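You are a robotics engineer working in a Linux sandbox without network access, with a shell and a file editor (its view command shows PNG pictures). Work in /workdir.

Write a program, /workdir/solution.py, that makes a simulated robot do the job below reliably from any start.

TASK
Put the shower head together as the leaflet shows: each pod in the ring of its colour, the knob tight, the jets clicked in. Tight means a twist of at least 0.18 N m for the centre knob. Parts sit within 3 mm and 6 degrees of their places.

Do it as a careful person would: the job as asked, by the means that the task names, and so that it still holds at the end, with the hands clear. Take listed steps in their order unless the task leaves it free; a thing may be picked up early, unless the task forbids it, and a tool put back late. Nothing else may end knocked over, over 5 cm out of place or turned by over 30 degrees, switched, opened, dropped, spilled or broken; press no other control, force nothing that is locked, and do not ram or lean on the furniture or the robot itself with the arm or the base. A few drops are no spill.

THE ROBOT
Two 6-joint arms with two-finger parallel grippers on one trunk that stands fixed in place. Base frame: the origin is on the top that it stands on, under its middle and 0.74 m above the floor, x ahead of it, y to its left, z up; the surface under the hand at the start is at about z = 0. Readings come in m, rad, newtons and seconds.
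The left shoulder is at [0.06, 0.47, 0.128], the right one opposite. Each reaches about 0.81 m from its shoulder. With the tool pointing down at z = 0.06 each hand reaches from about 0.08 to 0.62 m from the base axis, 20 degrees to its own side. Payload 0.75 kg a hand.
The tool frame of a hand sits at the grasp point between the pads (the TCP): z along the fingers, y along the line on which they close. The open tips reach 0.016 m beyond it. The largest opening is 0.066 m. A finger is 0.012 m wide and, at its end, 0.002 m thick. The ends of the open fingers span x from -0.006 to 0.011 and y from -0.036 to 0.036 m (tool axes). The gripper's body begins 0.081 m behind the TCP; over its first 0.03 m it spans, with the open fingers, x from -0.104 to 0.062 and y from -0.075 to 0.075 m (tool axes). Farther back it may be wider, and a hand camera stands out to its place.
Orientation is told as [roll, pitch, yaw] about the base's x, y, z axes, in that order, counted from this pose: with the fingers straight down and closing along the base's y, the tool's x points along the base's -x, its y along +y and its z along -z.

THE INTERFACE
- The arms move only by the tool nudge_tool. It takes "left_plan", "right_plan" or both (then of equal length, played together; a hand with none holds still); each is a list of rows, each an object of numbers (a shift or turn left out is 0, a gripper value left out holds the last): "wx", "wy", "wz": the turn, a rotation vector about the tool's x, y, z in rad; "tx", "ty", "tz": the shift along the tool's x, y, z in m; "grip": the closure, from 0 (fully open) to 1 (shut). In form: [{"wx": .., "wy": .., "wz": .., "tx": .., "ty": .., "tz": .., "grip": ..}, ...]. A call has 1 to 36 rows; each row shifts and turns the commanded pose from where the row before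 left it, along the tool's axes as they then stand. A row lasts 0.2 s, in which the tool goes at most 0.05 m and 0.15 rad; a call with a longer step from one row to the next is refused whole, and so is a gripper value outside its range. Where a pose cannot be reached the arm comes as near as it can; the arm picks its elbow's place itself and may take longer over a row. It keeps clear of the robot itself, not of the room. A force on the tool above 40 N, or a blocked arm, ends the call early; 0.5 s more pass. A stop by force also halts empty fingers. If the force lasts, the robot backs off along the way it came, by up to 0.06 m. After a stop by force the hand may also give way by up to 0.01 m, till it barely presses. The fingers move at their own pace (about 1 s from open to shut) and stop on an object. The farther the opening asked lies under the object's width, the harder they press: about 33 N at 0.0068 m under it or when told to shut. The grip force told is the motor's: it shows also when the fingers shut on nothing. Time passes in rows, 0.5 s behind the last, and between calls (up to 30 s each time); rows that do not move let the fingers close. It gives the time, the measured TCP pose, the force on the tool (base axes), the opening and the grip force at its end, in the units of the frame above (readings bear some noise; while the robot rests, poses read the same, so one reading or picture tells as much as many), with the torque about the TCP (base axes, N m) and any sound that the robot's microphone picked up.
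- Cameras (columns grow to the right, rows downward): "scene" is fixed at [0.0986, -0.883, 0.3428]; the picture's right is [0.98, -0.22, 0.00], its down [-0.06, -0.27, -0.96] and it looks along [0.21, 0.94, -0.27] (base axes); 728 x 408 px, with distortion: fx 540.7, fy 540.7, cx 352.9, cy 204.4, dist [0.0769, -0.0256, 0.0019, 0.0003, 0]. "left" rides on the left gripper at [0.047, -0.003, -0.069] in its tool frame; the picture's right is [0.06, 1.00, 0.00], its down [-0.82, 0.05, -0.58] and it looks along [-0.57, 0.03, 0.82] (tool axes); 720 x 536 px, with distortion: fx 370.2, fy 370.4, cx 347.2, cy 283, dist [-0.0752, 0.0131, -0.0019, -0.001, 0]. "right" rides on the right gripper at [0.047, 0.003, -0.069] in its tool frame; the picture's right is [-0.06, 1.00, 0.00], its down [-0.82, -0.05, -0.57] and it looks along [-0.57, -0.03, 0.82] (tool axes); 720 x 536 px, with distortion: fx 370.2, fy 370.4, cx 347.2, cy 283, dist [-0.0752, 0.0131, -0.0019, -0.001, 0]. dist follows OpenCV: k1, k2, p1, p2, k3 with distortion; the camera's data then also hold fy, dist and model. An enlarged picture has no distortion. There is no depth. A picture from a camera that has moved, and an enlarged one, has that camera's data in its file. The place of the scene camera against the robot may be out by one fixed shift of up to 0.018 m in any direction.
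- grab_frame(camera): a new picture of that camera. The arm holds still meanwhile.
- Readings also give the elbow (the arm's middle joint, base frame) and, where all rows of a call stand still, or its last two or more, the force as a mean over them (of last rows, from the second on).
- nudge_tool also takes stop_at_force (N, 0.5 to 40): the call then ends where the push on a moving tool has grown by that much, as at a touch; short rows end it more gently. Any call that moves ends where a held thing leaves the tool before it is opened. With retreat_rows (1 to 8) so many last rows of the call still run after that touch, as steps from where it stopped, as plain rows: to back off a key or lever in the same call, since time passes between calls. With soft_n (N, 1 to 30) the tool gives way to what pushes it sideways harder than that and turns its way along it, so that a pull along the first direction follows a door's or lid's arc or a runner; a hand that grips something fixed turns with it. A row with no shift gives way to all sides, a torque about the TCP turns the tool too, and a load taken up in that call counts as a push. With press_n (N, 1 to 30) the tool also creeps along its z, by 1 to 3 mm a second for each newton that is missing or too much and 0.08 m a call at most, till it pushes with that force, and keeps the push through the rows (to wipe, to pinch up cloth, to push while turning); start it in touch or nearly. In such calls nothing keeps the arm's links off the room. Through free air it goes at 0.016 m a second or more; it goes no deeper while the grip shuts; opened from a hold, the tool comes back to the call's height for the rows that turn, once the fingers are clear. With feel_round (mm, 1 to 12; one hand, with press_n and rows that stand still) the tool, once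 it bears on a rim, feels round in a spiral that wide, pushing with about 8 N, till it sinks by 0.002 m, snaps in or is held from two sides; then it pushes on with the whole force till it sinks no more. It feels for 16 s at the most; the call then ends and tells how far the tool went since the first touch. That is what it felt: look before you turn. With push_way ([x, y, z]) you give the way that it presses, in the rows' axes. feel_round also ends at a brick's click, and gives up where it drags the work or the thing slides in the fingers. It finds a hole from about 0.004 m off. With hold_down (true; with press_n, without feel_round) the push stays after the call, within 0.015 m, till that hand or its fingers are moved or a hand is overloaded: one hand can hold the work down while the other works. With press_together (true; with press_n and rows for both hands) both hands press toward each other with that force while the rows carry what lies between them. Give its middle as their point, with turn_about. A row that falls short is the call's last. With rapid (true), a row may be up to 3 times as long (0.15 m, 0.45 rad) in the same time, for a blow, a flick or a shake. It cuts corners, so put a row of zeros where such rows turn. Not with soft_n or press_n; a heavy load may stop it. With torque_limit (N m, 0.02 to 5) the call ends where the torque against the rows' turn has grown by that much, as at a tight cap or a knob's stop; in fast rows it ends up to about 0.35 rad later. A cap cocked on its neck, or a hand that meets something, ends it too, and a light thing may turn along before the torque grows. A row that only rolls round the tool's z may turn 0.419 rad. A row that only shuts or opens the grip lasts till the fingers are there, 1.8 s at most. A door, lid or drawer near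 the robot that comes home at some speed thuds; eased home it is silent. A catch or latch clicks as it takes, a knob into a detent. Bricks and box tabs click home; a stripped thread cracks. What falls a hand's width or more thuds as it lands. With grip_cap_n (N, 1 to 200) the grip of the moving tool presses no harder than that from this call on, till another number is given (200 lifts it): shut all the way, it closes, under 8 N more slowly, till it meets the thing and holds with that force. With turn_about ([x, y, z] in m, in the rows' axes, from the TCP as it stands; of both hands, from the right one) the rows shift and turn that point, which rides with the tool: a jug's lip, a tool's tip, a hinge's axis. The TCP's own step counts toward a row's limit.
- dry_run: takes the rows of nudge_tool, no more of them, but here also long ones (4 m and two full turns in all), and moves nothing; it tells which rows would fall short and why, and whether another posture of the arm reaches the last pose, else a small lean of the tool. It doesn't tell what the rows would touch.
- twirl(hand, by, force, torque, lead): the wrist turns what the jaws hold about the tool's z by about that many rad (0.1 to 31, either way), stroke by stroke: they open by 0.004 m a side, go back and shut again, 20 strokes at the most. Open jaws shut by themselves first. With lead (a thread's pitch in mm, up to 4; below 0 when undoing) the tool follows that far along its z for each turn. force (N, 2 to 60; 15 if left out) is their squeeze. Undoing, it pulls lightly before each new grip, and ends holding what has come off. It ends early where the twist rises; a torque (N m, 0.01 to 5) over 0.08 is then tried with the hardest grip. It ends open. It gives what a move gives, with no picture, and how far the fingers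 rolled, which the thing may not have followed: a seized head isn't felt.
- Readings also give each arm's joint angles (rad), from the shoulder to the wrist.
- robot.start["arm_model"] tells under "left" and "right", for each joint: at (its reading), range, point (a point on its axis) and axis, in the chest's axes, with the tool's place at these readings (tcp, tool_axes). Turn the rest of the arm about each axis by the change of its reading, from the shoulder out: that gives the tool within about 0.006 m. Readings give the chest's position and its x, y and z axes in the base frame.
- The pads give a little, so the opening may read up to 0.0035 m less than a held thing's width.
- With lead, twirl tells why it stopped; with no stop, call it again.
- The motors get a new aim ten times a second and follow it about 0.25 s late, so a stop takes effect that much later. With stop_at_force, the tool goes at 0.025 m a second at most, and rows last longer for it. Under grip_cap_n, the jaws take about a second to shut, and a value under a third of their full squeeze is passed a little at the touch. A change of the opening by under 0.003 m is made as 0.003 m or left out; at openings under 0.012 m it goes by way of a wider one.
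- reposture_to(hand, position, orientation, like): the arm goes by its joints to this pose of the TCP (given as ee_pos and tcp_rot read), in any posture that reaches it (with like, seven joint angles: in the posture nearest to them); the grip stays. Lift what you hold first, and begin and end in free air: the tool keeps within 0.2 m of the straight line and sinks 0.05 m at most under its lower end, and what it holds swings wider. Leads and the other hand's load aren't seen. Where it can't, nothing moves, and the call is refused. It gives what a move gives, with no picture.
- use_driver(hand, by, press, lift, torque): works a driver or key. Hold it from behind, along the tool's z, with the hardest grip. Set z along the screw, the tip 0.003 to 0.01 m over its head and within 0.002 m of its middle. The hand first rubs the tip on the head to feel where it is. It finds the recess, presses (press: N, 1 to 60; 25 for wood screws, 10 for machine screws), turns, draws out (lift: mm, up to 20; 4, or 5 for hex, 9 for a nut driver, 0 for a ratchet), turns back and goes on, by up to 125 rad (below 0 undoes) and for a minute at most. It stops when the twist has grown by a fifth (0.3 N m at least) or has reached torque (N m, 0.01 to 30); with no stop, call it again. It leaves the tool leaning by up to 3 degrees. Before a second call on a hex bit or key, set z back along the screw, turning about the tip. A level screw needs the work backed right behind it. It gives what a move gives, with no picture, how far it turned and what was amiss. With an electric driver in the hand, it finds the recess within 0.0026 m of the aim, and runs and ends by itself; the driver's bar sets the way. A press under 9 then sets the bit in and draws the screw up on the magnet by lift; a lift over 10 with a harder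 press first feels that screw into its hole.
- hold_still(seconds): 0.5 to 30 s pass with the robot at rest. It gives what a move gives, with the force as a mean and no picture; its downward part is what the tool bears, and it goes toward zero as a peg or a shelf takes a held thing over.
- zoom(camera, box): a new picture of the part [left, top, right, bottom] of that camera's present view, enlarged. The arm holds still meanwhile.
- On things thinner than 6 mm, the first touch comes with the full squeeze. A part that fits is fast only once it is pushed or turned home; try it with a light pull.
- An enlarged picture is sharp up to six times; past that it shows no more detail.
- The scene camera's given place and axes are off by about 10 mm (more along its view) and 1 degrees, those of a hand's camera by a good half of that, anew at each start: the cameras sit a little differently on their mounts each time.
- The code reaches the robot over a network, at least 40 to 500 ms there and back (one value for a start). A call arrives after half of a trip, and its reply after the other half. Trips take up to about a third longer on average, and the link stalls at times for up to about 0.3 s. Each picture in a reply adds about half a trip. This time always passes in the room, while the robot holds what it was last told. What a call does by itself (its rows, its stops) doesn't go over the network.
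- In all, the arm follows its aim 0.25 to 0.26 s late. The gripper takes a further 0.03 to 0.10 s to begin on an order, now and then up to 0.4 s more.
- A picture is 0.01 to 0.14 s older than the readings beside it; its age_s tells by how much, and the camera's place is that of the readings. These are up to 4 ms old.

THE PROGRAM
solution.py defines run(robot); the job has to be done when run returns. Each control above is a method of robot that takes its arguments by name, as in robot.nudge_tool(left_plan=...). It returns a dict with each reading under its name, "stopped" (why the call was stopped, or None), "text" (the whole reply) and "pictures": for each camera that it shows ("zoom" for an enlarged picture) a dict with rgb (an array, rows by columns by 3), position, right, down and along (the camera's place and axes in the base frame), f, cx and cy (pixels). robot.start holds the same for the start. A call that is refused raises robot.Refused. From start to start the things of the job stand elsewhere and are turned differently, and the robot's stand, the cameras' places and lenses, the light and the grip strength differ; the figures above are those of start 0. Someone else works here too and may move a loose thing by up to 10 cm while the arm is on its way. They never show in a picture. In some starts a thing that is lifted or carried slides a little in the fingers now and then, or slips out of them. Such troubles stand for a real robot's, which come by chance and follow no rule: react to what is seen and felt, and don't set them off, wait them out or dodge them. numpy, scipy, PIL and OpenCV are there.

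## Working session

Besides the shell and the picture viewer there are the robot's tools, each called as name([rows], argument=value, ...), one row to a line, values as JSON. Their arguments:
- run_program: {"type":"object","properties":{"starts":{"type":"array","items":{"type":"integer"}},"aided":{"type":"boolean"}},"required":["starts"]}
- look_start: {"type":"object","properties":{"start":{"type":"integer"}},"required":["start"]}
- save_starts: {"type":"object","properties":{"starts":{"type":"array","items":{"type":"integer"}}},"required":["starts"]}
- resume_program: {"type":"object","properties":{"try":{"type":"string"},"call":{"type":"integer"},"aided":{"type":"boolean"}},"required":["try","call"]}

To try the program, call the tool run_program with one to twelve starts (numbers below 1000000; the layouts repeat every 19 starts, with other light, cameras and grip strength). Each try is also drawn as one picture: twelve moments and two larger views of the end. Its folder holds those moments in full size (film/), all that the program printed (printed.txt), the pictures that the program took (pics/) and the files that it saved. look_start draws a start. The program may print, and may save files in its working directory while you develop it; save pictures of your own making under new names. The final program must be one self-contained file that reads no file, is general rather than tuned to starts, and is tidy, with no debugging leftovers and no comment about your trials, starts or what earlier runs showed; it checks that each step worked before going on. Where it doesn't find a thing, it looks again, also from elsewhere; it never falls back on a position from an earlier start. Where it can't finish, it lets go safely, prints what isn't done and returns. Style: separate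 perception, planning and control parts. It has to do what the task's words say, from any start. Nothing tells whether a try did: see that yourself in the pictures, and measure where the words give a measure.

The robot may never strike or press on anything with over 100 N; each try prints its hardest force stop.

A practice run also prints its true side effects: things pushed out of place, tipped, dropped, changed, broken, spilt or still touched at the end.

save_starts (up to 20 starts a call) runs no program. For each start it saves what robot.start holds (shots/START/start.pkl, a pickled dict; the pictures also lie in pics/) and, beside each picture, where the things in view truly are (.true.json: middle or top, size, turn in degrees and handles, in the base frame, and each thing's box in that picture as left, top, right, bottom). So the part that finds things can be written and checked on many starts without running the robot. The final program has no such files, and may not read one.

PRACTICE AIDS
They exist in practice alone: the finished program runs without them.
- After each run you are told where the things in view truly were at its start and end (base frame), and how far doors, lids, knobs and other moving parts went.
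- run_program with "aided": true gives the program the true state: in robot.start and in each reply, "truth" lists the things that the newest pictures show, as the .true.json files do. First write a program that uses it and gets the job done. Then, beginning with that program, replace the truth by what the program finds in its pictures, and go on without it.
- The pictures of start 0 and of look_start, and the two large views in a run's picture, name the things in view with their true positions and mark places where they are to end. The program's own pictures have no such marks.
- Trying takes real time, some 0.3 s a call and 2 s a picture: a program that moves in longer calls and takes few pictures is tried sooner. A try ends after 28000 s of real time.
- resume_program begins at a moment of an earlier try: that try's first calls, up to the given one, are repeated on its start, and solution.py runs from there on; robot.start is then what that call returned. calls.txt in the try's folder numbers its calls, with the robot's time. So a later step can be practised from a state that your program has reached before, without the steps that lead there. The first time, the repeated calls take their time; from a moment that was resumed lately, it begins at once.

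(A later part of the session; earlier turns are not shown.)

```bash
cd /workdir; cat exp/experiment.py; cat exp/dbg.py; cat build.py
```

```text
def tell(arm, tag, ref):
    log("   EXP", tag, (arm.tool[:3, 3] - ref) / MM, "roll %.3f/%.3f" % (arm.joints[5], arm.aim[5] + arm.calibration.offsets[5]), arm.reading("force"), arm.reading("moment"), "gap %.1f" % (arm.gap / MM), arm.reading("gripper_force"))
def knob_experiment(arm, opening, rise):
    ref = arm.tool[:3, 3].copy(); tell(arm, "start", ref); left = rise
    for k in range(12):
        try:
            arm.roll(STROKE, 0.4 if left > 1.6 * MM else 0.12, torque_limit=0.08); tell(arm, "stroke", ref)
        except Setback:
            tell(arm, "STOP", ref); break
        left -= STROKE / 2 / np.pi * MM
        arm.set_gap(opening); arm.roll(-STROKE); tell(arm, "back", ref); arm.set_gap(0)
    arm.relax(); arm.set_gap(opening); arm.roll(-1 - arm.joints[5]); arm.set_gap(0); tell(arm, "regrip", ref)
    for k in range(30):
        arm.roll(0.02 if k < 15 else 0.06, rest=4); tell(arm, "step", ref)
    arm.look(arm.tool[:3, 3], 0.06)


# ---- debugging aids
import pickle, time, os
np.set_printoptions(precision=2, suppress=True, linewidth=220)
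DBG = {"truth": [], "pics": 0, "off": np.zeros(3), "t0": time.time(), "views": []}
NAMES = {"white pod": "mineral bead pod", "black pod": "carbon bead pod", "brown pod": "clay bead pod", "rotor": "massage rotor", "jet": "jet nozzle"}
def log(*a):
    print("[%d p%d]" % (getattr(DBG.get("robot"), "_n", 0), DBG["pics"]), *a, flush=True)
def saw(reply, arm):
    DBG["pics"] += 1
    for t in reply.get("truth") or []:
        if "centre" in t:
            DBG["truth"] = [u for u in DBG["truth"] if u["name"] != t["name"] or (t["name"] == "jet nozzle" and apart(u["centre"], t["centre"]) > 0.008)] + [t]
    p = {k: v for k, v in reply["pictures"]["zoom"].items() if k != "rgb"}
    p.update(n=DBG["robot"]._n, side=arm.side, gap=arm.gap, errors=arm.calibration.errors.copy(), mount=arm.calibration.given_mount, truth=reply.get("truth"))
    with open("views.pkl", "ab") as f: pickle.dump(p, f)
def true_of(kind, body):
    ts = [t for t in DBG["truth"] if t["name"] == NAMES.get(kind.name, kind.name)]
    if not ts: return ""
    t = min(ts, key=lambda t: apart(t["centre"], body.middle))
    return "| truth off %s tilt %s" % ((body.middle - t["centre"]) / MM, t.get("tilt"))
def log_reply(arm):
    extra = [l[:230] for l in arm.reply['text'].split('\n') if not l.startswith(('left_', 'right_', 'chest', 'clock', 'right joints', 'left joints', 'stops so'))]
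    if extra: log('  >>', extra)
def log_fit(tag, kind, body, colour, more=''):
    log(tag, kind.name, "score %.2f col %.2f" % (body.score, colour), body.middle / MM, "tilt %.1f" % (tilt(body.frame) / DEG), true_of(kind, body), more)
def log_stock(bench):
    for kind, bodies in bench.stock.items():
        ts = [t for t in DBG["truth"] if t["name"] == NAMES.get(kind.name, kind.name)]
        log("stock", kind.name, " ".join("%.2f%s(%d,%d)" % (b.score, "*" if any(apart(t["centre"], b.middle) < 0.012 for t in ts) else "", *(b.middle[:2] / MM)) for b in bodies))
def log_errand(e, part, seat):
    log("errand", e.side, "SEAT" if e.place is seat else "to %s tilt %d" % (e.place.body.middle / MM, tilt(e.place.body.frame) / DEG), "merit %.1f" % e.merit, "open %.0f" % (e.opening / MM), "psi %.0f slant %.0f" % (np.arccos(np.clip(-e.grasp[:3, 2] @ part.axis, -1, 1)) / DEG, 180 - tilt(e.grasp) / DEG), "t=%.0f" % (time.time() - DBG["t0"]))
class _P(pickle.Pickler):
    def persistent_id(self, o):
        if o is DBG["robot"]: return "robot"
        if isinstance(o, (Shape, Kind)): return next(k for k, v in globals().items() if v is o)
        if isinstance(o, type) and globals().get(o.__name__) is o: return o.__name__
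class _U(pickle.Unpickler):
    def persistent_load(self, k): return DBG["robot"] if k == "robot" else globals()[k]
def checkpoint(bench, robot, tag):
    log("=====", tag, "t=%.0f clock=%s" % (time.time() - DBG["t0"], bench.arms["right"].reply.get("clock")))
    with open("state%d.pkl" % robot._n, "wb") as f: _P(f).dump(bench)
def restore(bench, robot):
    DBG["robot"] = robot
    return bench
def make_bench(robot):
    DBG["robot"] = robot
    if RESUME:
        import io
        b = _U(io.BytesIO(RESUME)).load()
        for a in b.arms.values(): a.held = getattr(a, 'held', None); a.sounds = []
        return b
    with open("start.pkl", "wb") as f: pickle.dump({k: v for k, v in robot.start.items() if k != "pictures"}, f)
    return Bench(robot)
"""build.py [final] [resume=state.pkl]"""
import glob,sys,re
src=''.join(open(f).read().rstrip('\n')+'\n' for f in sorted(glob.glob('/workdir/src/[a-z]_*.py')))
if 'final' in sys.argv:
    src=''.join(l[4:].replace('  #DEDENT','') if '#DEDENT' in l else l for l in src.splitlines(True) if not l.rstrip().endswith('#DBG'))
else:
    res=[a[7:] for a in sys.argv if a.startswith('resume=')]
    src=src.replace("    bench = Bench(robot)\n","    bench = make_bench(robot)\n")
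    src+=open('/workdir/exp/dbg.py').read()+open('/workdir/exp/experiment.py').read()
    src+='RESUME = %r\n'%(open(res[0],'rb').read() if res else None)
compile(src,'solution.py','exec')
open('/workdir/solution.py','w').write(src)
print(src.count('\n'),'lines')
```

```bash
cd /workdir; cat src/h_arm.py
```

```text
# =============================================================================
# Control
# =============================================================================

class Stopped(Setback):
    """A move ended early."""


class Arm:
    """One arm with its gripper and camera.  Poses and joints are the true ones, as the calibration has them.

    The joints are springs with friction: each trails its aim whichever way it goes, and sags under the
    arm's weight, so the aim is set ahead by as much.  `intent` is the pose that the arm was last sent to,
    `held` the part in its fingers, in the tool frame, and `sounds` what was heard during its moves.
    """

    FRICTION = np.array([3.5, 19, 5, 1.5, 4.5, 5.5]) * 1e-3
    STIFFNESS = np.array([90, 180, 250, 40, 100, 15])
    WEIGHT_AT_WRIST = 8.0
    SWAY = np.array([10, 0, 0, -14, 0, 14]) * 1e-3
    RUN_UP = 15 * MM
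    NEARLY_STRAIGHT = 0.35
    STILL = {"tx": 0.0}

    def __init__(self, robot, side):
        self.robot, self.side, self.reply = robot, side, robot.start
        self.linkage = Linkage(robot.start["arm_model"][side], np.array(robot.start["chest position"]))
        picture = robot.start["pictures"][side]
        self.size, self.focal, self.centre = np.array(picture["rgb"].shape[1::-1]), picture["f"], (picture["cx"], picture["cy"])
        self.calibration = Calibration(self.linkage, inverse(self.read_pose()) @ given_camera(picture))
        self.held, self.sounds = None, []
        self.forget_aim()

    def reading(self, name):
        return self.reply[f"{self.side}_{name}"]

    def read_pose(self):
        return pose(self.reading("ee_pos"), Rotation.from_euler("xyz", self.reading("tcp_rot")).as_matrix() @ FINGERS_DOWN)

    @property
    def joints(self):
        return self.linkage.joints(self.read_pose()) + self.calibration.offsets

    @property
    def tool(self):
        return self.linkage.forward(self.joints)

    @property
    def gap(self):
        return self.reading("finger_gap")

    def give(self, joints, point, force):
        """How far the joints yield to a weight at a point of the tool."""
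        return force * self.linkage.levers(joints, point) / self.STIFFNESS

    def aim_for(self, joints):
        sag = self.give(joints, -UP * self.linkage.hand, self.WEIGHT_AT_WRIST)
        return joints - sag - self.calibration.offsets

    def forget_aim(self):
        """A call that is stopped sets the aim to where the arm then is, which the readings tell only roughly."""
        self.aim, self.aim_known, self.intent = self.linkage.joints(self.read_pose()), False, self.tool

    def fix_aim(self):
        """In free air, set the aim outright, so that it is known."""
        aim = self.aim_for(self.joints)
        tool = self.linkage.forward(aim)
        angles = Rotation.from_matrix(tool[:3, :3] @ FINGERS_DOWN).as_euler("xyz")
        with suppress(self.robot.Refused):
            self.reply = self.robot.reposture_to(hand=self.side, position=tool[:3, 3].tolist(), orientation=angles.tolist(),
                                                 like=list(self.reading("joint angles")))
            self.aim, self.aim_known = aim, not self.reply["stopped"]

    def play(self, rows, **options):
        """Run rows; raises Stopped if they end early."""
        for first in range(0, len(rows), 36):
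            self.reply = self.robot.nudge_tool(**{f"{self.side}_plan": rows[first:first + 36]}, **options)
            self.sounds += re.findall(r"^heard: (.*)", self.reply["text"], re.MULTILINE)
            log_reply(self)  #DBG
            if self.reply["stopped"]:
                self.forget_aim()
                raise Stopped(self.reply["stopped"])
            if "out of reach" in self.reply["text"] or self.aim[2] < self.NEARLY_STRAIGHT:
                self.aim_known = False

    def rows_to(self, aim, stride):
        """Rows that take the aim there, joint by joint."""
        for count in range(1, 100):
            poses = [self.linkage.forward(joints) for joints in np.linspace(self.aim, aim, count + 1)]
            steps = [inverse(before) @ after for before, after in zip(poses, poses[1:])]
            steps = np.array([np.r_[step[:3, 3], turn_vector(step[:3, :3])] for step in steps])
            if np.linalg.norm(steps[:, :3], axis=1).max() < stride and np.linalg.norm(steps[:, 3:], axis=1).max() < 0.14:
                break
        self.aim = aim
        return [dict(zip(("tx", "ty", "tz", "wx", "wy", "wz"), step.tolist())) for step in steps]

    def rows_through(self, start, corners, stride):
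        """Rows that take the arm from these joint angles through those."""
        rows, ahead = [], None
        for corner in corners:
            lead = np.sign(corner - start) * (np.abs(corner - start) > 3e-4) * self.FRICTION
            if ahead is None or (lead != ahead).any():
                rows += self.rows_to(self.aim_for(start) + lead, 0.04)
            rows += self.rows_to(self.aim_for(corner) + lead, stride)
            start, ahead = corner, lead
        self.intent = self.linkage.forward(start)
        return rows

    def follow(self, corners, rest=3, gap=None):
        rows = self.rows_through(self.joints, corners, 0.04)
        if gap is not None:
            rows[0]["grip"] = self.closure(gap)
        self.play(rows + [self.STILL] * rest)

    def glide(self, goal, rest=3):
        """Go to a pose nearby along a straight line."""
        start, *corners = self.linkage.line(self.tool, goal)
        self.play(self.rows_through(start, corners, 8 * MM) + [self.STILL] * rest)

    def rise(self, height):
        """Go straight up."""
        self.glide(shifted(self.tool, UP * height))

    def sink(self, depth):
        """Go on straight down, slowly."""
        start, *corners = self.linkage.line(self.intent, shifted(self.intent, -UP * depth))
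        self.play(self.rows_through(start, corners, 3 * MM) + [self.STILL] * 6)

    def come_down(self, goal):
        """Come straight down to a pose.  Before that, a dying sway frees the joints that then stand still."""
        start, *corners = self.linkage.line(shifted(goal, UP * self.RUN_UP), goal)
        rows = self.rows_through(self.joints, self.linkage.line(self.tool, shifted(goal, UP * self.RUN_UP))[1:], 8 * MM)
        for swing in range(8, -1, -1):
            rows += self.rows_to(self.aim_for(start) + self.SWAY * swing / 8 * (-1) ** swing, 0.04) + [self.STILL]
        self.play(rows + self.rows_through(start, corners, 3 * MM) + [self.STILL] * 7)

    def line_up(self, goal, point, tolerance):
        """Come down to a pose in free air, over again till a point of the tool stops close enough to its place."""
        self.fix_aim()
        allowance = np.zeros(3)
        for gain in (0.7, 0.5, 0.4, 0.3, 0.3, 0.3, 0.3):
            self.come_down(shifted(goal, allowance))
            log("    line_up", self.miss(goal, point) / MM, "yaw %.2f" % (turn_vector(self.tool[:3, :3] @ goal[:3, :3].T)[2] / DEG), "elbow %.2f" % self.joints[2])  #DBG
            if np.hypot(*self.miss(goal, point)[:2]) < tolerance:
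                return
            allowance -= gain * np.clip(self.miss(goal, point), -4 * MM, 4 * MM)
            tolerance *= 1.1

    def close_in(self, goal, point):
        """Come down carefully to a pose at which the fingers stand round or on something."""
        self.line_up(shifted(goal, UP * 13 * MM), point, 1.2 * MM)
        self.sink(self.miss(goal, point)[2] - 3 * MM)
        for too_high in (7 * MM, 4 * MM):
            if self.miss(goal, point)[2] > too_high:
                raise Setback("the fingers met something")
            if self.miss(goal, point)[2] > MM:
                self.sink(self.miss(goal, point)[2] - 0.5 * MM)
        log("  closed in", self.miss(goal, point) / MM)  #DBG

    def miss(self, goal, point):
        """The way from the place that a point of the tool has in `goal` to where it is."""
        return carry(self.tool, point) - carry(goal, point)

    def pushing_aim(self, joints, point, force):
        lead = self.give(joints, point, force)
        return self.aim_for(joints) + lead + np.clip(self.linkage.levers(joints, point) / 0.1, -1, 1) * self.FRICTION

    def catch_up(self, point):
        """Take the height at which a point of the tool has come to rest for the intended one."""
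        self.intent = shifted(self.intent, UP * self.miss(self.intent, point)[2])

    def push(self, point, force):
        """Bear straight down through a point of the tool, with about this force, till the next move."""
        self.catch_up(point)
        self.play(self.rows_to(self.pushing_aim(self.linkage.joints(self.intent), point, force), 5 * MM) + [self.STILL] * 5)

    def rock(self, point, force, radius, twist):
        """Bear down, and go once round a small circle about the intended place, twisting to and fro."""
        self.catch_up(point)
        pivot, rows = carry(self.intent, point), []
        for shift in [*circle(radius, 10), (radius, 0), (0, 0)]:
            tool = pose(pivot + (*shift, 0), turn(UP * twist * shift[1] / radius)) @ pose(-pivot) @ self.intent
            rows += self.rows_to(self.pushing_aim(self.linkage.joints(tool), point, force), 0.04) + [self.STILL]
        self.play(rows + [self.STILL] * 3)

    def roll(self, angle, step=0.4, rest=2, **options):
        """Turn the hand about its own axis, by at most `step` in a row."""
        count = int(abs(angle) / step) + 1
        self.aim = self.aim + np.eye(6)[5] * angle
        self.intent = self.intent @ pose(axes=turn(UP * angle))
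        self.play([{"wz": float(angle / count)}] * count + [self.STILL] * rest, **options)

    def relax(self):
        """Aim where the arm is, so that it pushes nowhere."""
        self.follow([self.joints], rest=1)

    @staticmethod
    def closure(gap):
        return float(np.clip(1 - gap / WIDE_OPEN, 0, 1))

    def set_gap(self, gap):
        self.play([{"grip": self.closure(gap)}, self.STILL, self.STILL])

    def look(self, point=None, radius=0.0):
        """A picture of what lies within `radius` of a point, or else of all that the camera sees."""
        middle = half = self.size / 2
        if point is not None:
            local = carry(inverse(self.tool @ self.calibration.mount), point)
            scale = self.focal / max(local[2], 0.02)
            half = half * np.clip(radius * scale / half[1], 1 / 6, 1)
            middle = np.clip(local[:2] * scale + self.centre, half, self.size - half)
        reply = self.robot.zoom(camera=self.side, box=np.r_[middle - half, middle + half].astype(int).tolist())
        saw(reply, self)  #DBG
        return View(reply["pictures"]["zoom"], self.calibration, self.gap)
```

```bash
cd /workdir; sed -n 1,330p src/i_job.py
```

```text
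# =============================================================================
# The job: getting to know the bench
# =============================================================================

FITTER, HELPER = "right", "left"
SURVEY_LANES = {"right": (-0.06, -0.22, -0.38), "left": (0.04, 0.17, 0.31)}
SURVEY_STOPS = ((0.22, -0.1), (0.29, 0.0), (0.33, 0.3))
PARKED = {"right": pose((0.3, -0.42, 0.2), FINGERS_DOWN), "left": pose((0.3, 0.42, 0.2), FINGERS_DOWN)}


class Lost(Setback):
    """A part is not to be found."""


class Bench:
    """The two arms, and what they have seen of the things before them.

    `wanted` counts the parts of each kind that are still to be fitted, and `stock` lists where they are
    thought to lie, the likeliest first.
    """

    def __init__(self, robot):
        self.arms = {side: Arm(robot, side) for side in (HELPER, FITTER)}
        self.linkages = {side: arm.linkage for side, arm in self.arms.items()}
        self.parked = set()
        self.bowl, self.doubt, self.rings = None, 0.0, {}
        self.wanted = {kind: 1 for kind in (FLOW_LIMITER, MINERAL_POD, CARBON_POD, CLAY_POD, CHANNEL, MASSAGE_ROTOR, SPRAY, CENTRE_KNOB)}
        self.wanted[JET_NOZZLE] = 4
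        self.stock, self.fitted = {}, []
        self.surveys = 0

    @property
    def work(self):
        """The shower head as far as it is built, and the fixtures round it."""
        return Scene(self.bowl, self.fitted, self.doubt)

    @property
    def hub(self):
        return carry(self.bowl.frame, UP * 48 * MM)

    @property
    def covers(self):
        return [self.bowl, *self.fitted]

    @property
    def scene(self):
        return self.work.having(*(body for kind, bodies in self.stock.items() for body in bodies[:self.wanted[kind]]))

    def travel(self, arm, tool, gap=None, rest=3):
        """Take one hand to a pose by a free way, the other being parked first."""
        for other in self.arms.values():
            if other is not arm:
                self.park(other)
        self.parked.discard(arm.side)
        self.move(arm, tool, gap, rest)

    def move(self, arm, tool, gap=None, rest=3):
        if not arm.aim_known:
            arm.fix_aim()
        corners = [np.clip(arm.linkage.joints(tool), Linkage.LOW, Linkage.HIGH)]
        try:
            if self.bowl:
                carried = [hand_points(arm.gap), surface_points(arm.held) if arm.held else hand_points(arm.gap if gap is None else gap)]
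                corners = plan_route(arm.linkage, self.scene, arm.joints, corners[0], np.vstack(carried))
            arm.follow(corners, gap=gap, rest=rest)
        except Setback:
            arm.rise(LIFT)
            raise

    def park(self, arm):
        if arm.side not in self.parked:
            self.move(arm, PARKED[arm.side], rest=0)
            self.parked.add(arm.side)

    def view_from(self, arm, spot, point, radius, rest=4):
        self.travel(arm, spot.tool, WIDE_OPEN, rest=rest)
        return arm.look(point, radius)

    def survey(self):
        """Pictures of the whole table; each time from slightly other places."""
        views, aside = [], (0, 0.04, -0.04)[self.surveys % 3]
        self.surveys += 1
        for arm in self.arms.values():
            for k, y in enumerate(SURVEY_LANES[arm.side]):
                for x, lean in SURVEY_STOPS[::1 - 2 * (k % 2)]:
                    self.travel(arm, pose((x, y + aside, 0.2), tool_axes(-6 * aside, lean)), WIDE_OPEN)
                    views.append(arm.look())
        return views

    def sight(self, arm, shape, near, count, distances, leans):
        """Views of a plate or the bowl from many postures, each with the pose that it alone shows."""
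        sightings = []
        for spot in varied_viewpoints(viewpoints(arm.calibration, self.scene, near, distances, leans), count):
            view = self.view_from(arm, spot, near, 0.07, rest=7)
            sightings.append(Sighting(shape, view, near, 0.04))
        log("sight", arm.side, np.array([s.body.score for s in sightings]), len(in_accord(sightings)))  #DBG
        sightings = in_accord(sightings)
        if len(sightings) < 0.65 * count:
            raise Setback("the pictures for the calibration do not agree")
        return sightings

    def calibrate(self, views):
        """Learn each arm's errors on the plate nearer to it and on the bowl, and with that where the bowl stands."""
        plates = [(kind.shape, place) for kind in (SPRAY, CHANNEL) for place in likely_places(kind, views, 1)]
        bowls = [place for place in likely_places(BODY, views, 3) if all(apart(place, other) > 0.08 for _, other in plates)]
        if not plates or not bowls:
            raise Setback("the bowl or the plates are not to be seen")
        self.bowl, self.doubt = Body(BOWL, pose((*bowls[0][:2], BOARD_TOP))), 0.03
        sightings = []
        for side, count, distances, leans in ((FITTER, 6, (0.16, 0.2), (-0.2, 0, 0.2, 0.4)), (HELPER, 4, (0.2, 0.24), (0.2, 0.4, 0.6))):
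            arm = self.arms[side]
            shape, place = min(plates, key=lambda plate: apart(plate[1], arm.linkage.shoulder))
            own = self.sight(arm, shape, place, 8, (0.17, 0.23), (-0.3, 0, 0.3))
            adjust(own)
            if side == FITTER:
                self.bowl.frame[:2, 3] = self.bowl_by([view for view in views if view.calibration is arm.calibration]).middle[:2]
            self.doubt = 0.015
            sightings += own + self.sight(arm, BOWL, self.bowl.middle, count, distances, leans)
            bodies, misfits = adjust(sightings)
            self.bowl = bodies[BOWL]
            log("adjust", misfits / MM, self.bowl.frame[:3, 3] / MM, tilt(self.bowl.frame) / DEG, heading(self.bowl.frame[:3, 0]) / DEG, "\n  ", arm.calibration.errors / np.r_[[DEG] * 6, [MM] * 3, [DEG] * 3])  #DBG
            if misfits.max() > 1.2 * MM:
                raise Setback("the calibration does not fit its pictures")
        self.doubt = 0.0
        self.rings = ring_centres(self.bowl, [sighting.view for sighting in sightings if sighting.shape is BOWL])

    def bowl_by(self, views):
        for view in views:
            view.update()
        return rough_fit(BODY, views, self.bowl.middle, 0.045)

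    def take_stock(self, views):
        for view in views:
            view.update()
            self.work.blot_out(view)
        stock = take_stock({kind: count for kind, count in self.wanted.items() if count}, views)
        self.stock = {kind: [body for body in bodies if self.work.could_bear(body, 9 * MM)] for kind, bodies in stock.items()}
        log_stock(self)  #DBG

    def get_bearings(self):
        for attempts_left in (2, 1, 0):
            try:
                views = self.survey()
                self.calibrate(views)
                return self.take_stock(views)
            except Setback as trouble:
                log("SETBACK bearings", trouble)  #DBG
                if not attempts_left:
                    raise

    def close_ups(self, arm, point, scene, body=None, leans=(0.05, 0.25, 0.45, 0.65)):
        """Viewpoints for a close look at a point, each with the share of a body that is hidden from there."""
        choices = (viewpoints(arm.calibration, scene, point, (0.17,), leans)
                   or viewpoints(arm.calibration, scene, point, (0.22, 0.27), leans))
        for spot in choices if body else ():
            spot.hidden = self.work.hidden_share(body, spot.eye)
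        return choices

    def add_view(self, arm, views, choices, body, facing=np.zeros(3)):
        spot = next_viewpoint(choices, arm.joints, [unit(body.middle - view.eye) for view in views], facing)
        views.append(self.view_from(arm, spot, body.middle, body.shape.girth + 0.022))

    def credible(self, kind, body, views):
        """Whether a fit shows a loose part of this kind."""
        return (body.score > 0.5 and conviction(kind, body, views) > 0.33 and self.work.could_bear(body, 6 * MM)
                and all(np.linalg.norm(body.middle - other.middle) > 8 * MM for other in self.fitted if other.shape is body.shape))

    def inspect(self, kind, guess):
        """The part at a place where one is guessed to lie, as close views show it; None if it is not there."""
        arm = min(self.arms.values(), key=lambda arm: apart(arm.linkage.shoulder, guess.middle) - 0.15 * (arm.side == FITTER))
        choices, views = self.close_ups(arm, guess.middle, self.scene.without(guess), guess), []
        if not choices:
            return None
        for _ in range(3 if len(kind.shape.key) else 2):
            self.add_view(arm, views, choices, guess)
        body = fit_anyhow(kind.shape, views, guess.middle, 0.016, kind.tilts, self.covers)
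        if 20 * DEG < tilt(body.frame) < 160 * DEG and body.score > 0.35:
            self.add_view(arm, views, choices, body, facing=body.axis)
            body = fit_anyhow(kind.shape, views, body.middle, 0.005, kind.tilts, self.covers)
        log_fit("inspect " + arm.side, kind, body, colour_match(kind, body, views), "bear %.1f" % (self.work.clearance(surface_points(body)) / MM))  #DBG
        return body if self.credible(kind, body, views) else None

    def search_bowl(self, kind):
        """Put a part that lies in the bowl, or on what is fitted in it, first in the stock."""
        arm, views = self.arms[FITTER], []
        choices = self.close_ups(arm, self.hub, self.scene, leans=(-0.25, 0, 0.25))
        for _ in range(3):
            self.add_view(arm, views, choices, self.bowl)
        guesses = [self.work.let_fall(Body(kind.shape, self.bowl.frame @ pose((*spot, 0.08)))) for spot in [(0, 0), *circle(0.03, 8)]]
        fits = [fit_anyhow(kind.shape, views, guess.middle, 0.014, kind.tilts, self.covers) for guess in guesses]
        fits = [body for body in fits if self.credible(kind, body, views)]
        log("search bowl", [(round(body.score, 2), body.middle / MM) for body in fits])  #DBG
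        self.stock[kind][:0] = sorted(fits, key=lambda body: -body.score)[:1]

    def search_table(self, kind):
        self.take_stock(self.survey())

    def find(self, kind):
        """A part of this kind that is not yet fitted; it is put first in the stock.  A missing one is searched for."""
        searches = [self.search_table, self.search_bowl, self.search_table, self.search_table]
        while searches or self.stock[kind]:
            if searches and len(self.stock[kind]) < self.wanted[kind]:
                searches.pop(0)(kind)
                continue
            body = self.inspect(kind, self.stock[kind][0])
            if body:
                self.stock[kind] = [body, *self.stock[kind][1:self.wanted[kind]]]
                return body
            del self.stock[kind][0]
        raise Lost("it is nowhere to be seen")

    def note_fitted(self, kind, body):
        del self.stock[kind][0]
        self.wanted[kind] -= 1
        self.fitted.append(body)
        if kind is SPRAY:
            self.bowl.frame = body.frame @ pose(-UP * carry(inverse(self.bowl.frame), body.frame[:3, 3])[2])

    def look_over_work(self, body):
        """Two views of the bowl that show a body in it.  The bowl is not fixed, so they also tell anew where it stands."""
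        arm, views = self.arms[FITTER], []
        choices = self.close_ups(arm, self.hub, self.scene, body)
        for _ in range(2):
            self.add_view(arm, views, choices, self.bowl)
        mark = next((part for part in self.fitted if part.shape is SPRAY_PLATE), self.bowl)
        seen = refit(mark, views, [part for part in (*self.fitted, body) if part is not mark])
        move = seen.frame @ inverse(mark.frame)
        log("   bowl %.2f" % seen.score, (seen.middle - mark.middle) / MM, "%.2f" % (turn_vector(move[:3, :3])[2] / DEG), "heading %.2f" % (heading(seen.frame[:3, 0]) / DEG))  #DBG
        for part in self.covers if seen.score > 0.4 else ():
            part.frame = move @ part.frame
        return views


# =============================================================================
# The job: handling the parts
# =============================================================================

PINCH = np.array([PAD_MIDDLE, 0, 13 * MM])
ROCKING = ((2.5 * MM, 1.5 * DEG), (3.5 * MM, 2.5 * DEG), (4.5 * MM, 3.5 * DEG))


def centred(held):
    """A held part as the pads will have set it: between them, and square to them."""
    axis = held.axis * (0, 1, 0) if abs(held.axis[1]) > 0.7 else held.axis * (1, 0, 1)
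    axes = turn(np.cross(held.axis, unit(axis))) @ held.frame[:3, :3]
    return body_at(held.shape, held.middle * (1, 0, 1), axes)


class Handler:
    """Takes one part with one arm, and sets it down somewhere."""

    def __init__(self, bench, kind, errand):
        self.bench, self.kind, self.errand = bench, kind, errand
        self.arm, self.part = bench.arms[errand.side], bench.stock[kind][0]
        self.headroom = max(LIFT, bench.scene.rise_from_bowl(self.part))

    def holding(self):
        return self.arm.held is not None and -5 * MM < self.arm.gap - self.errand.width < 2 * MM

    def pick_up(self):
        bench, arm, part, errand = self.bench, self.arm, self.part, self.errand
        bench.travel(arm, shifted(errand.grasp, UP * self.headroom), errand.opening)
        view = arm.look(part.middle, part.shape.girth + 0.01)
        seen = best_shifts([part], [view], shift_grid(4 * MM, 0.2 * MM), 0.3 * MM, ALL_EDGES, bench.covers)[0]
        log("  hover", "%.2f" % seen.score, (seen.middle - part.middle) / MM)  #DBG
        if seen.score < 0.25:
            raise Setback("it is no longer where it was")
        arm.close_in(shifted(errand.grasp, seen.middle - part.middle), PINCH)
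        arm.set_gap(0)
        arm.held = centred(Body(part.shape, inverse(arm.tool) @ seen.frame))
        del bench.stock[self.kind][0]
        log("  gap %.1f %.1f" % (arm.gap / MM, errand.width / MM), arm.reading("gripper_force"), arm.miss(errand.grasp, PINCH) / MM)  #DBG
        if not self.holding():
            raise Setback("the fingers missed it")
        arm.rise(self.headroom)

    def look_in_hand(self):
        """See anew how the part sits in the fingers; returns how far it has moved in them."""
        arm, before = self.arm, self.arm.held
        if not self.holding():
            raise Setback("it slipped out of the fingers")
        seen = fit_in_hand(before, arm.look(carry(arm.tool, before.middle), before.shape.girth + 0.012))
        log("  in hand %.2f" % seen.score, before.middle / MM, "->", seen.middle / MM, "axis", before.axis / DEG, "->", seen.axis / DEG)  #DBG
        if seen.score > 0.5:
            arm.held = seen
        return np.linalg.norm(arm.held.frame[:3, 3] - before.frame[:3, 3])

    def bring_over(self, place):
        """Bring the part to a stop just over a place's gate.  Returns the pose at which to let it go."""
        arm, release = self.arm, None
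        for _ in range(6):
            nearest = None if release is None else place.release_pose(release, arm.held)
            if nearest is None or np.linalg.norm(turn_vector(nearest[:3, :3] @ release[:3, :3].T)) > 4 * DEG:
                release = plan_release(arm.linkage, self.bench.scene, arm.tool, arm.held, self.errand.width, place)
                self.bench.travel(arm, shifted(release, UP * place.approach))
                self.look_in_hand()
                continue
            release = nearest
            arm.line_up(shifted(release, UP * (place.gate + 4 * MM)), arm.held.frame[:3, 3], place.tolerance)
            if self.look_in_hand() < place.tolerance:
                return release
        raise Setback("it does not sit still in the fingers")

    def lower(self, release, place):
        """Let the part down into its place, rocking it where it catches.  Returns whether it got there."""
        arm, foot = self.arm, self.arm.held.frame[:3, 3]
        rockings = list(ROCKING) if place.gate else []

        def height():
            return arm.miss(release, foot)[2]

        while height() > place.slack or not place.gate and height() > MM:
            before = height()
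            arm.sink(min(8 * MM, before + 1.5 * MM))
            log("   sunk", arm.miss(release, foot) / MM, arm.reading("force"))  #DBG
            if place.slack < height() < before - 4 * MM:
                continue
            arm.push(foot, 5 if place.gate else 1)
            caught = height()
            log("   pushed", arm.miss(release, foot) / MM, arm.reading("force"))  #DBG
            while rockings and height() > max(place.slack, caught - 1.5 * MM):
                arm.rock(foot, 3, *rockings.pop(0))
                log("   rocked", arm.miss(release, foot) / MM, arm.reading("force"))  #DBG
            if height() < place.slack or height() > min(caught, before - 2.5 * MM) - 1.5 * MM:
                break
            arm.catch_up(foot)
        return height() < place.slack
```

```bash
cd /workdir; sed -n 330,530p src/i_job.py
```

```text
    def set_down(self, place):
        for _ in range(3):
            release = self.bring_over(place)
            if self.lower(release, place):
                return self.let_go(place.approach)
            self.arm.glide(shifted(release, UP * place.approach))
            self.look_in_hand()
        raise Setback("it would not go down")

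    def let_go(self, lift):
        """Open the fingers and lift them clear; the part goes back on the stock."""
        arm = self.arm
        arm.relax()
        if arm.held:
            self.bench.stock[self.kind].insert(0, self.bench.work.let_fall(Body(arm.held.shape, arm.tool @ arm.held.frame)))
            arm.held = None
        arm.set_gap(max(self.errand.width + LETTING_GO, arm.gap))
        arm.rise(lift)

    def back_out(self):
        """After a setback: get clear, and put what is still held back where it lay."""
        arm, grasp = self.arm, self.errand.grasp
        if self.holding():
            arm.rise(max(10 * MM, self.bench.scene.rise_from_bowl(Body(arm.held.shape, arm.tool @ arm.held.frame))))
            self.bench.travel(arm, shifted(grasp, UP * self.headroom))
            arm.come_down(shifted(grasp, UP * 8 * MM))
            arm.sink(max(arm.miss(grasp, PINCH)[2], MM))
        self.let_go(self.headroom)


# =============================================================================
# The job: making seated parts fast
# =============================================================================

STROKE = 5.2
PRESS_FORCES = (6, 10, 14, 18, 22, 26, 30)


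def tighten(bench, seat, knob):
    """Screw the knob down, stroke by stroke, till the wrist meets the twist that it needs."""
    arm, opening = bench.arms[FITTER], 2 * KNOB.radius + LETTING_GO
    rise = carry(inverse(seat.frame), knob.frame[:3, 3])[2]
    grasp = plan_turning_grasp(arm.linkage, Body(KNOB, shifted(seat.frame, UP * rise)), -STROKE / 2)
    bench.travel(arm, shifted(grasp, UP * LIFT), opening + LETTING_GO)
    try:
        arm.close_in(grasp, PINCH)
        arm.set_gap(0)
        arm.sink(2.5 * MM)
        knob_experiment(arm, opening, rise)  #DBG
    finally:
        arm.relax()
        arm.set_gap(opening)
        arm.rise(LIFT)
    return True


def click_in(bench, seat, jet):
    """Press on a jet with the shut fingertips, harder and harder.  Returns whether it was heard to snap in."""
    arm = bench.arms[FITTER]
    tool, tip = plan_press(arm.linkage, bench.scene.without(bench.stock[JET_NOZZLE][0]), seat)
    bench.travel(arm, shifted(tool, UP * LIFT), 0.0)
    arm.line_up(shifted(tool, UP * 6 * MM), tip, MM)
    arm.sounds.clear()
    with suppress(Stopped):
        arm.sink(arm.miss(tool, tip)[2])
        for force in PRESS_FORCES:
            arm.push(tip, force)
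            log("   press", force, arm.miss(tool, tip) / MM, arm.reading("force"), "slant %.0f" % (180 - tilt(tool) / DEG))  #DBG
            if any("snap" in sound for sound in arm.sounds):
                break
    arm.relax()
    arm.rise(LIFT)
    return any("snap" in sound for sound in arm.sounds)


# =============================================================================
# The job: the leaflet's steps
# =============================================================================

@dataclass(frozen=True)
class Step:
    """A part, its seat, and how it is made fast.  Heights are in the bowl's frame, in mm; see Place for their meaning."""

    kind: Kind
    height: float
    gate: float
    approach: float
    slack: float = 1.7
    centre: tuple = (0, 0)
    fasten: object = None

    def seat(self, bowl):
        shape = self.kind.shape
        return Place(Body(shape, bowl.frame @ pose((*self.centre, self.height * MM))), (self.approach - self.height) * MM,
                     (self.gate - self.height) * MM, self.slack * MM, 0.75 * MM, keyed=len(shape.key) > 0)


def leaflet_steps(rings):
    return [*(Step(kind, 6, gate=12, approach=47, slack=3, centre=tuple(centre)) for kind, centre in rings.items()),
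            Step(CHANNEL, 22, gate=52, approach=76),
            Step(MASSAGE_ROTOR, 26, gate=38, approach=76),
            Step(SPRAY, 39, gate=52, approach=76),
            Step(CENTRE_KNOB, 53, gate=64, approach=76, slack=8, fasten=tighten),
            *(Step(JET_NOZZLE, 39, gate=43, approach=62, slack=2.6, centre=tuple(centre), fasten=click_in)
              for centre in circle(JET_CIRCLE, 4, 0.5))]


class Fitter:
    """Carries out the steps."""

    ATTEMPTS = 14

    def __init__(self, bench):
        self.bench, self.handler = bench, None

    def check_seat(self, step):
        """The part of a step as pictures show it in its seat, and how far it stands above it."""
        bench = self.bench
        views = bench.look_over_work(step.seat(bench.bowl).body)
        seat = step.seat(bench.bowl)
        shifts = shift_grid(1.2 * MM, 0.3 * MM, np.arange(0, seat.slack, 0.5 * MM))
        guess = best_shifts([seat.body], views, shifts, 0.3 * MM, ALL_EDGES if seat.keyed else OUTLINE, bench.covers)[0]
        body = finish_fit(guess, views, bench.covers, key_known=True)
        log_fit("seat check", step.kind, body, colour_match(step.kind, body, views))  #DBG
        log("   off seat", carry(inverse(seat.body.frame), body.frame[:3, 3]) / MM, "%.2f" % (tilt(inverse(seat.body.frame) @ body.frame) / DEG))  #DBG
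        if not (body.score > 0.45 and conviction(step.kind, body, views) > 0.3 and seat.holds(body)):
            raise Setback("it is not seen in its seat")
        return body, (body.middle - seat.body.middle)[2]

    def run_errand(self, step, directly):
        """Take the step's part one move toward its seat.  Returns whether it is thought to be there."""
        bench = self.bench
        part, seat = bench.find(step.kind), step.seat(bench.bowl)
        if seat.holds(part):
            return True
        errand = plan_errand(bench.linkages, FITTER, bench.scene.without(part), part, seat if directly else None)
        log_errand(errand, part, seat)  #DBG
        self.handler = Handler(bench, step.kind, errand)
        self.handler.pick_up()
        self.handler.set_down(errand.place)
        self.handler = None
        return errand.place is seat

    def finish(self, step):
        """Check a part that is thought to be in its seat, and make it fast."""
        bench = self.bench
        body, _ = self.check_seat(step)
        if step.fasten:
            checkpoint(bench, bench.arms[FITTER].robot, "fasten")  #DBG
            felt = step.fasten(bench, step.seat(bench.bowl).body, body)
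            body, proud = self.check_seat(step)
            if proud > (1.5 * MM if felt else 0.5 * MM):
                raise Setback("it is not fast")
        bench.note_fitted(step.kind, body if step.kind is SPRAY else step.seat(bench.bowl).body)

    def clear_up(self):
        if self.handler:
            self.handler.back_out()
            self.handler = None

    def fit(self, step):
        """Carry out a step.  After two setbacks in a row the part is first set down elsewhere."""
        setbacks = 0
        for attempts_left in reversed(range(self.ATTEMPTS)):
            try:
                self.clear_up()
                if self.run_errand(step, directly=setbacks < 2):
                    return self.finish(step)
                setbacks = 0
            except Setback as trouble:
                log("SETBACK", trouble)  #DBG
                setbacks += 1
                if isinstance(trouble, Lost) or not attempts_left:
                    raise
        raise Setback("it could not be brought to its seat")

    def withdraw(self):
        """Put down what is held, and take both hands clear."""
        for _ in range(3):
            with suppress(Setback):
                self.clear_up()
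                for arm in self.bench.arms.values():
                    self.bench.park(arm)


def run(robot):
    bench = Bench(robot)
    fitter = Fitter(bench)
    try:
        if not bench.stock:  #DBG
            bench.get_bearings()  #DEDENT
        for step in leaflet_steps(bench.rings)[len(bench.fitted):]:
            checkpoint(bench, robot, step.kind.name)  #DBG
            fitter.fit(step)
        print("The shower head is put together.")
    except Setback as trouble:
        missing = ", ".join(f"{count} x {kind.name}" for kind, count in bench.wanted.items() if count)
        print(f"Given up, since {trouble}.  Not fitted: {missing}.")
    finally:
        fitter.withdraw()
```

```bash
cd /workdir; grep -n "=====" runs/017_start3/printed.txt; awk '/===== centre knob/,/===== jet/' runs/017_start3/printed.txt | grep -v "EXP step" | cut -c1-260 | head -150
```

```text
18:[95 p44] ===== flow limiter t=251 clock=135.3
36:[125 p51] ===== white pod t=391 clock=318.4
75:[191 p66] ===== black pod t=654 clock=534.0
103:[243 p78] ===== brown pod t=828 clock=684.1
126:[288 p88] ===== channel plate t=986 clock=817.6
158:[349 p102] ===== rotor t=1206 clock=984.7
189:[406 p114] ===== spray plate t=1407 clock=1158.0
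206:[436 p122] ===== centre knob t=1521 clock=1236.0
222:[467 p131] ===== fasten t=1619 clock=1310.3
284:[571 p134] ===== jet t=1971 clock=1595.8
301:[601 p141] ===== fasten t=2102 clock=1683.8
317:[626 p147] ===== fasten t=2216 clock=1755.5
326:[639 p149] ===== jet t=2279 clock=1790.9
342:[666 p156] ===== fasten t=2392 clock=1863.1
351:[679 p158] ===== jet t=2466 clock=1901.2
368:[707 p165] ===== fasten t=2587 clock=1980.0
378:[721 p167] ===== jet t=2653 clock=2021.8
411:[780 p181] ===== fasten t=2860 clock=2205.8
[436 p122] ===== centre knob t=1521 clock=1236.0
[440 p124] inspect right centre knob score 0.29 col 0.97 [369.25  19.06  25.52] tilt 92.4 | truth off [ 25.25 336.06   4.52] tilt 0 bear -3.3
[444 p126] inspect right centre knob score 0.76 col 0.77 [ 341.7  -314.9    20.26] tilt 0.4 | truth off [-2.3   2.1  -0.74] tilt 0 bear 0.6
[444 p126] errand right SEAT merit -7.6 open 43 psi 0 slant 0 t=1540
[446 p127]   hover 0.57 [0. 0. 0.]
[448 p127]     line_up [1.16 0.27 0.17] yaw 0.12 elbow 1.94
[450 p127]   closed in [1.31 0.05 0.24]
[451 p127]   gap 28.7 29.0 32.5 [1.31 0.05 0.24]
[454 p128]   in hand 0.80 [ 1.13  0.   12.25] -> [ 1.39  0.23 12.78] axis [ -0.03  -0.   -57.3 ] -> [ -0.53   0.42 -57.29]
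[456 p128]     line_up [-0.33  0.27 -3.42] yaw -0.11 elbow 0.35
[457 p129]   in hand 0.82 [ 1.39  0.23 12.78] -> [ 1.43  0.24 12.73] axis [ -0.53   0.42 -57.29] -> [ -0.59   0.33 -57.29]
[458 p129]    sunk [0.29 0.5  6.38] [4.4, 5.9, 0.9]
[459 p129]    pushed [0.43 0.41 6.08] [-1.6, -2.9, 7.2]
[467 p131]    bowl 0.78 [0.65 0.68 0.34] 0.43 heading 0.01
[467 p131] seat check centre knob score 0.71 col 0.66 [412.43 -17.09  79.37] tilt 0.7 | truth off [-3.57  2.91  0.37] tilt 0 
[467 p131]    off seat [-0.21 -0.03  6.21] 0.87
[467 p131] ===== fasten t=1619 clock=1310.3
[470 p131]     line_up [ 0.77 -0.21 -4.31] yaw -0.05 elbow 0.29
[472 p131]   closed in [ 0.71 -0.44  0.48]
[474 p131]    EXP start [0. 0. 0.] roll -2.599/-2.600 [3.6, 5.7, 1.2] [-0.05, 0.08, 0.01] gap 28.7 33.0
[475 p131]    EXP stroke [-0.53 -0.22 -1.8 ] roll 2.594/2.600 [5.3, 6.0, 2.8] [-0.14, 0.19, 0.01] gap 28.7 33.3
[477 p131]    EXP back [-0.22  0.18  2.89] roll -2.598/-2.600 [2.6, 2.8, 0.9] [-0.08, 0.03, -0.01] gap 35.7 0.1
[479 p131]    EXP stroke [-0.42 -0.32  4.79] roll 2.597/2.600 [-3.1, -3.6, -3.4] [0.02, -0.09, 0.04] gap 28.7 33.7
[481 p131]    EXP back [0.07 0.48 2.69] roll -2.593/-2.600 [4.3, 5.2, 1.2] [-0.06, 0.07, -0.03] gap 35.7 0.1
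[483 p131]    EXP stroke [-1.23 -0.72  5.19] roll 2.594/2.600 [-2.5, -3.8, -4.2] [-0.04, -0.04, 0.05] gap 28.7 33.2
[485 p131]    EXP back [-0.03 -0.22  3.49] roll -2.596/-2.600 [-1.2, -2.1, -1.6] [0.09, -0.08, -0.03] gap 35.7 0.1
[487 p131]    EXP stroke [-1.03 -0.02  5.4 ] roll 2.594/2.600 [-0.1, -0.3, -3.3] [-0.06, -0.01, 0.08] gap 28.7 32.9
[489 p131]    EXP back [0.08 0.18 4.09] roll -2.593/-2.600 [3.6, 4.5, 0.3] [-0.06, 0.08, -0.03] gap 35.7 0.1
[491 p131]    EXP stroke [-0.33  0.08  3.11] roll 2.593/2.600 [4.8, 5.9, 4.7] [-0.06, 0.28, 0.04] gap 27.3 32.6
[493 p131]    EXP back [ 0.26 -0.62 -0.11] roll -2.594/-2.600 [0.7, 1.1, -0.2] [0.08, -0.04, 0.0] gap 36.5 0.0
[495 p131]    EXP stroke [-0.43 -0.02  3.89] roll 2.596/2.600 [3.2, 4.7, -0.9] [-0.1, 0.06, 0.04] gap 27.3 33.1
[497 p131]    EXP back [-0.72 -0.02  5.69] roll -2.595/-2.600 [-3.1, -3.0, -2.6] [0.1, -0.09, 0.0] gap 36.2 0.2
[500 p131]    EXP stroke [0.28 0.08 9.89] roll 2.593/2.600 [0.4, 1.5, 0.5] [0.0, 0.04, -0.01] gap 0.0 23.6
[502 p131]    EXP back [0.38 0.38 9.49] roll -2.593/-2.600 [1.6, 1.5, -0.4] [0.0, 0.05, -0.01] gap 36.0 0.1
[505 p131]    EXP stroke [0.88 0.48 9.38] roll 2.593/2.600 [3.5, 3.6, 1.7] [-0.06, 0.07, 0.03] gap 0.0 25.5
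[507 p131]    EXP back [0.38 0.38 8.79] roll -2.593/-2.600 [0.7, 1.0, 0.7] [0.01, 0.04, 0.01] gap 36.0 0.0
[510 p131]    EXP stroke [0.47 0.08 7.8 ] roll 2.588/2.600 [3.2, 4.3, 0.5] [-0.09, 0.05, -0.01] gap 0.0 25.3
[512 p131]    EXP back [1.08 0.28 8.68] roll -2.593/-2.600 [2.9, 4.7, 1.1] [-0.09, 0.06, -0.01] gap 36.0 0.0
[515 p131]    EXP stroke [ 0.57 -0.32 10.38] roll 2.593/2.600 [1.9, 1.4, 0.2] [-0.08, 0.09, 0.01] gap 0.0 25.8
[517 p131]    EXP back [0.47 0.08 8.49] roll -2.595/-2.600 [1.9, 1.9, 0.2] [0.0, 0.04, -0.03] gap 36.0 0.0
[520 p131]    EXP stroke [ 0.57 -0.32  5.88] roll 2.591/2.600 [-1.5, -2.2, -0.5] [0.05, -0.03, 0.02] gap 0.0 25.8
[522 p131]    EXP back [ 0.67 -0.22  8.39] roll -2.600/-2.600 [1.4, 1.7, 0.6] [-0.03, 0.01, 0.02] gap 36.0 0.0
[525 p131]    EXP stroke [ 0.58 -0.02 10.09] roll 2.591/2.600 [3.3, 3.1, -0.1] [-0.08, 0.04, 0.03] gap 0.0 25.7
[527 p131]    EXP back [ 0.97 -0.12 11.77] roll -2.603/-2.600 [-2.0, -1.4, -0.9] [0.01, -0.07, 0.0] gap 36.0 0.1
[532 p131]    EXP regrip [ 1.28 -0.02 10.28] roll -1.003/-0.999 [-0.6, -1.0, -0.3] [0.0, -0.04, 0.03] gap 0.0 26.2
[571 p134]    bowl 0.78 [ 0.46 -0.35 -0.16] -0.07 heading -0.07
[571 p134] seat check centre knob score 0.64 col 0.77 [413.31 -17.5   74.25] tilt 0.9 | truth off [-3.69  2.5  -0.75] tilt 0 
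[571 p134]    off seat [ 0.17 -0.05  1.24] 1.06
[571 p134] ===== jet t=1971 clock=1595.8
```

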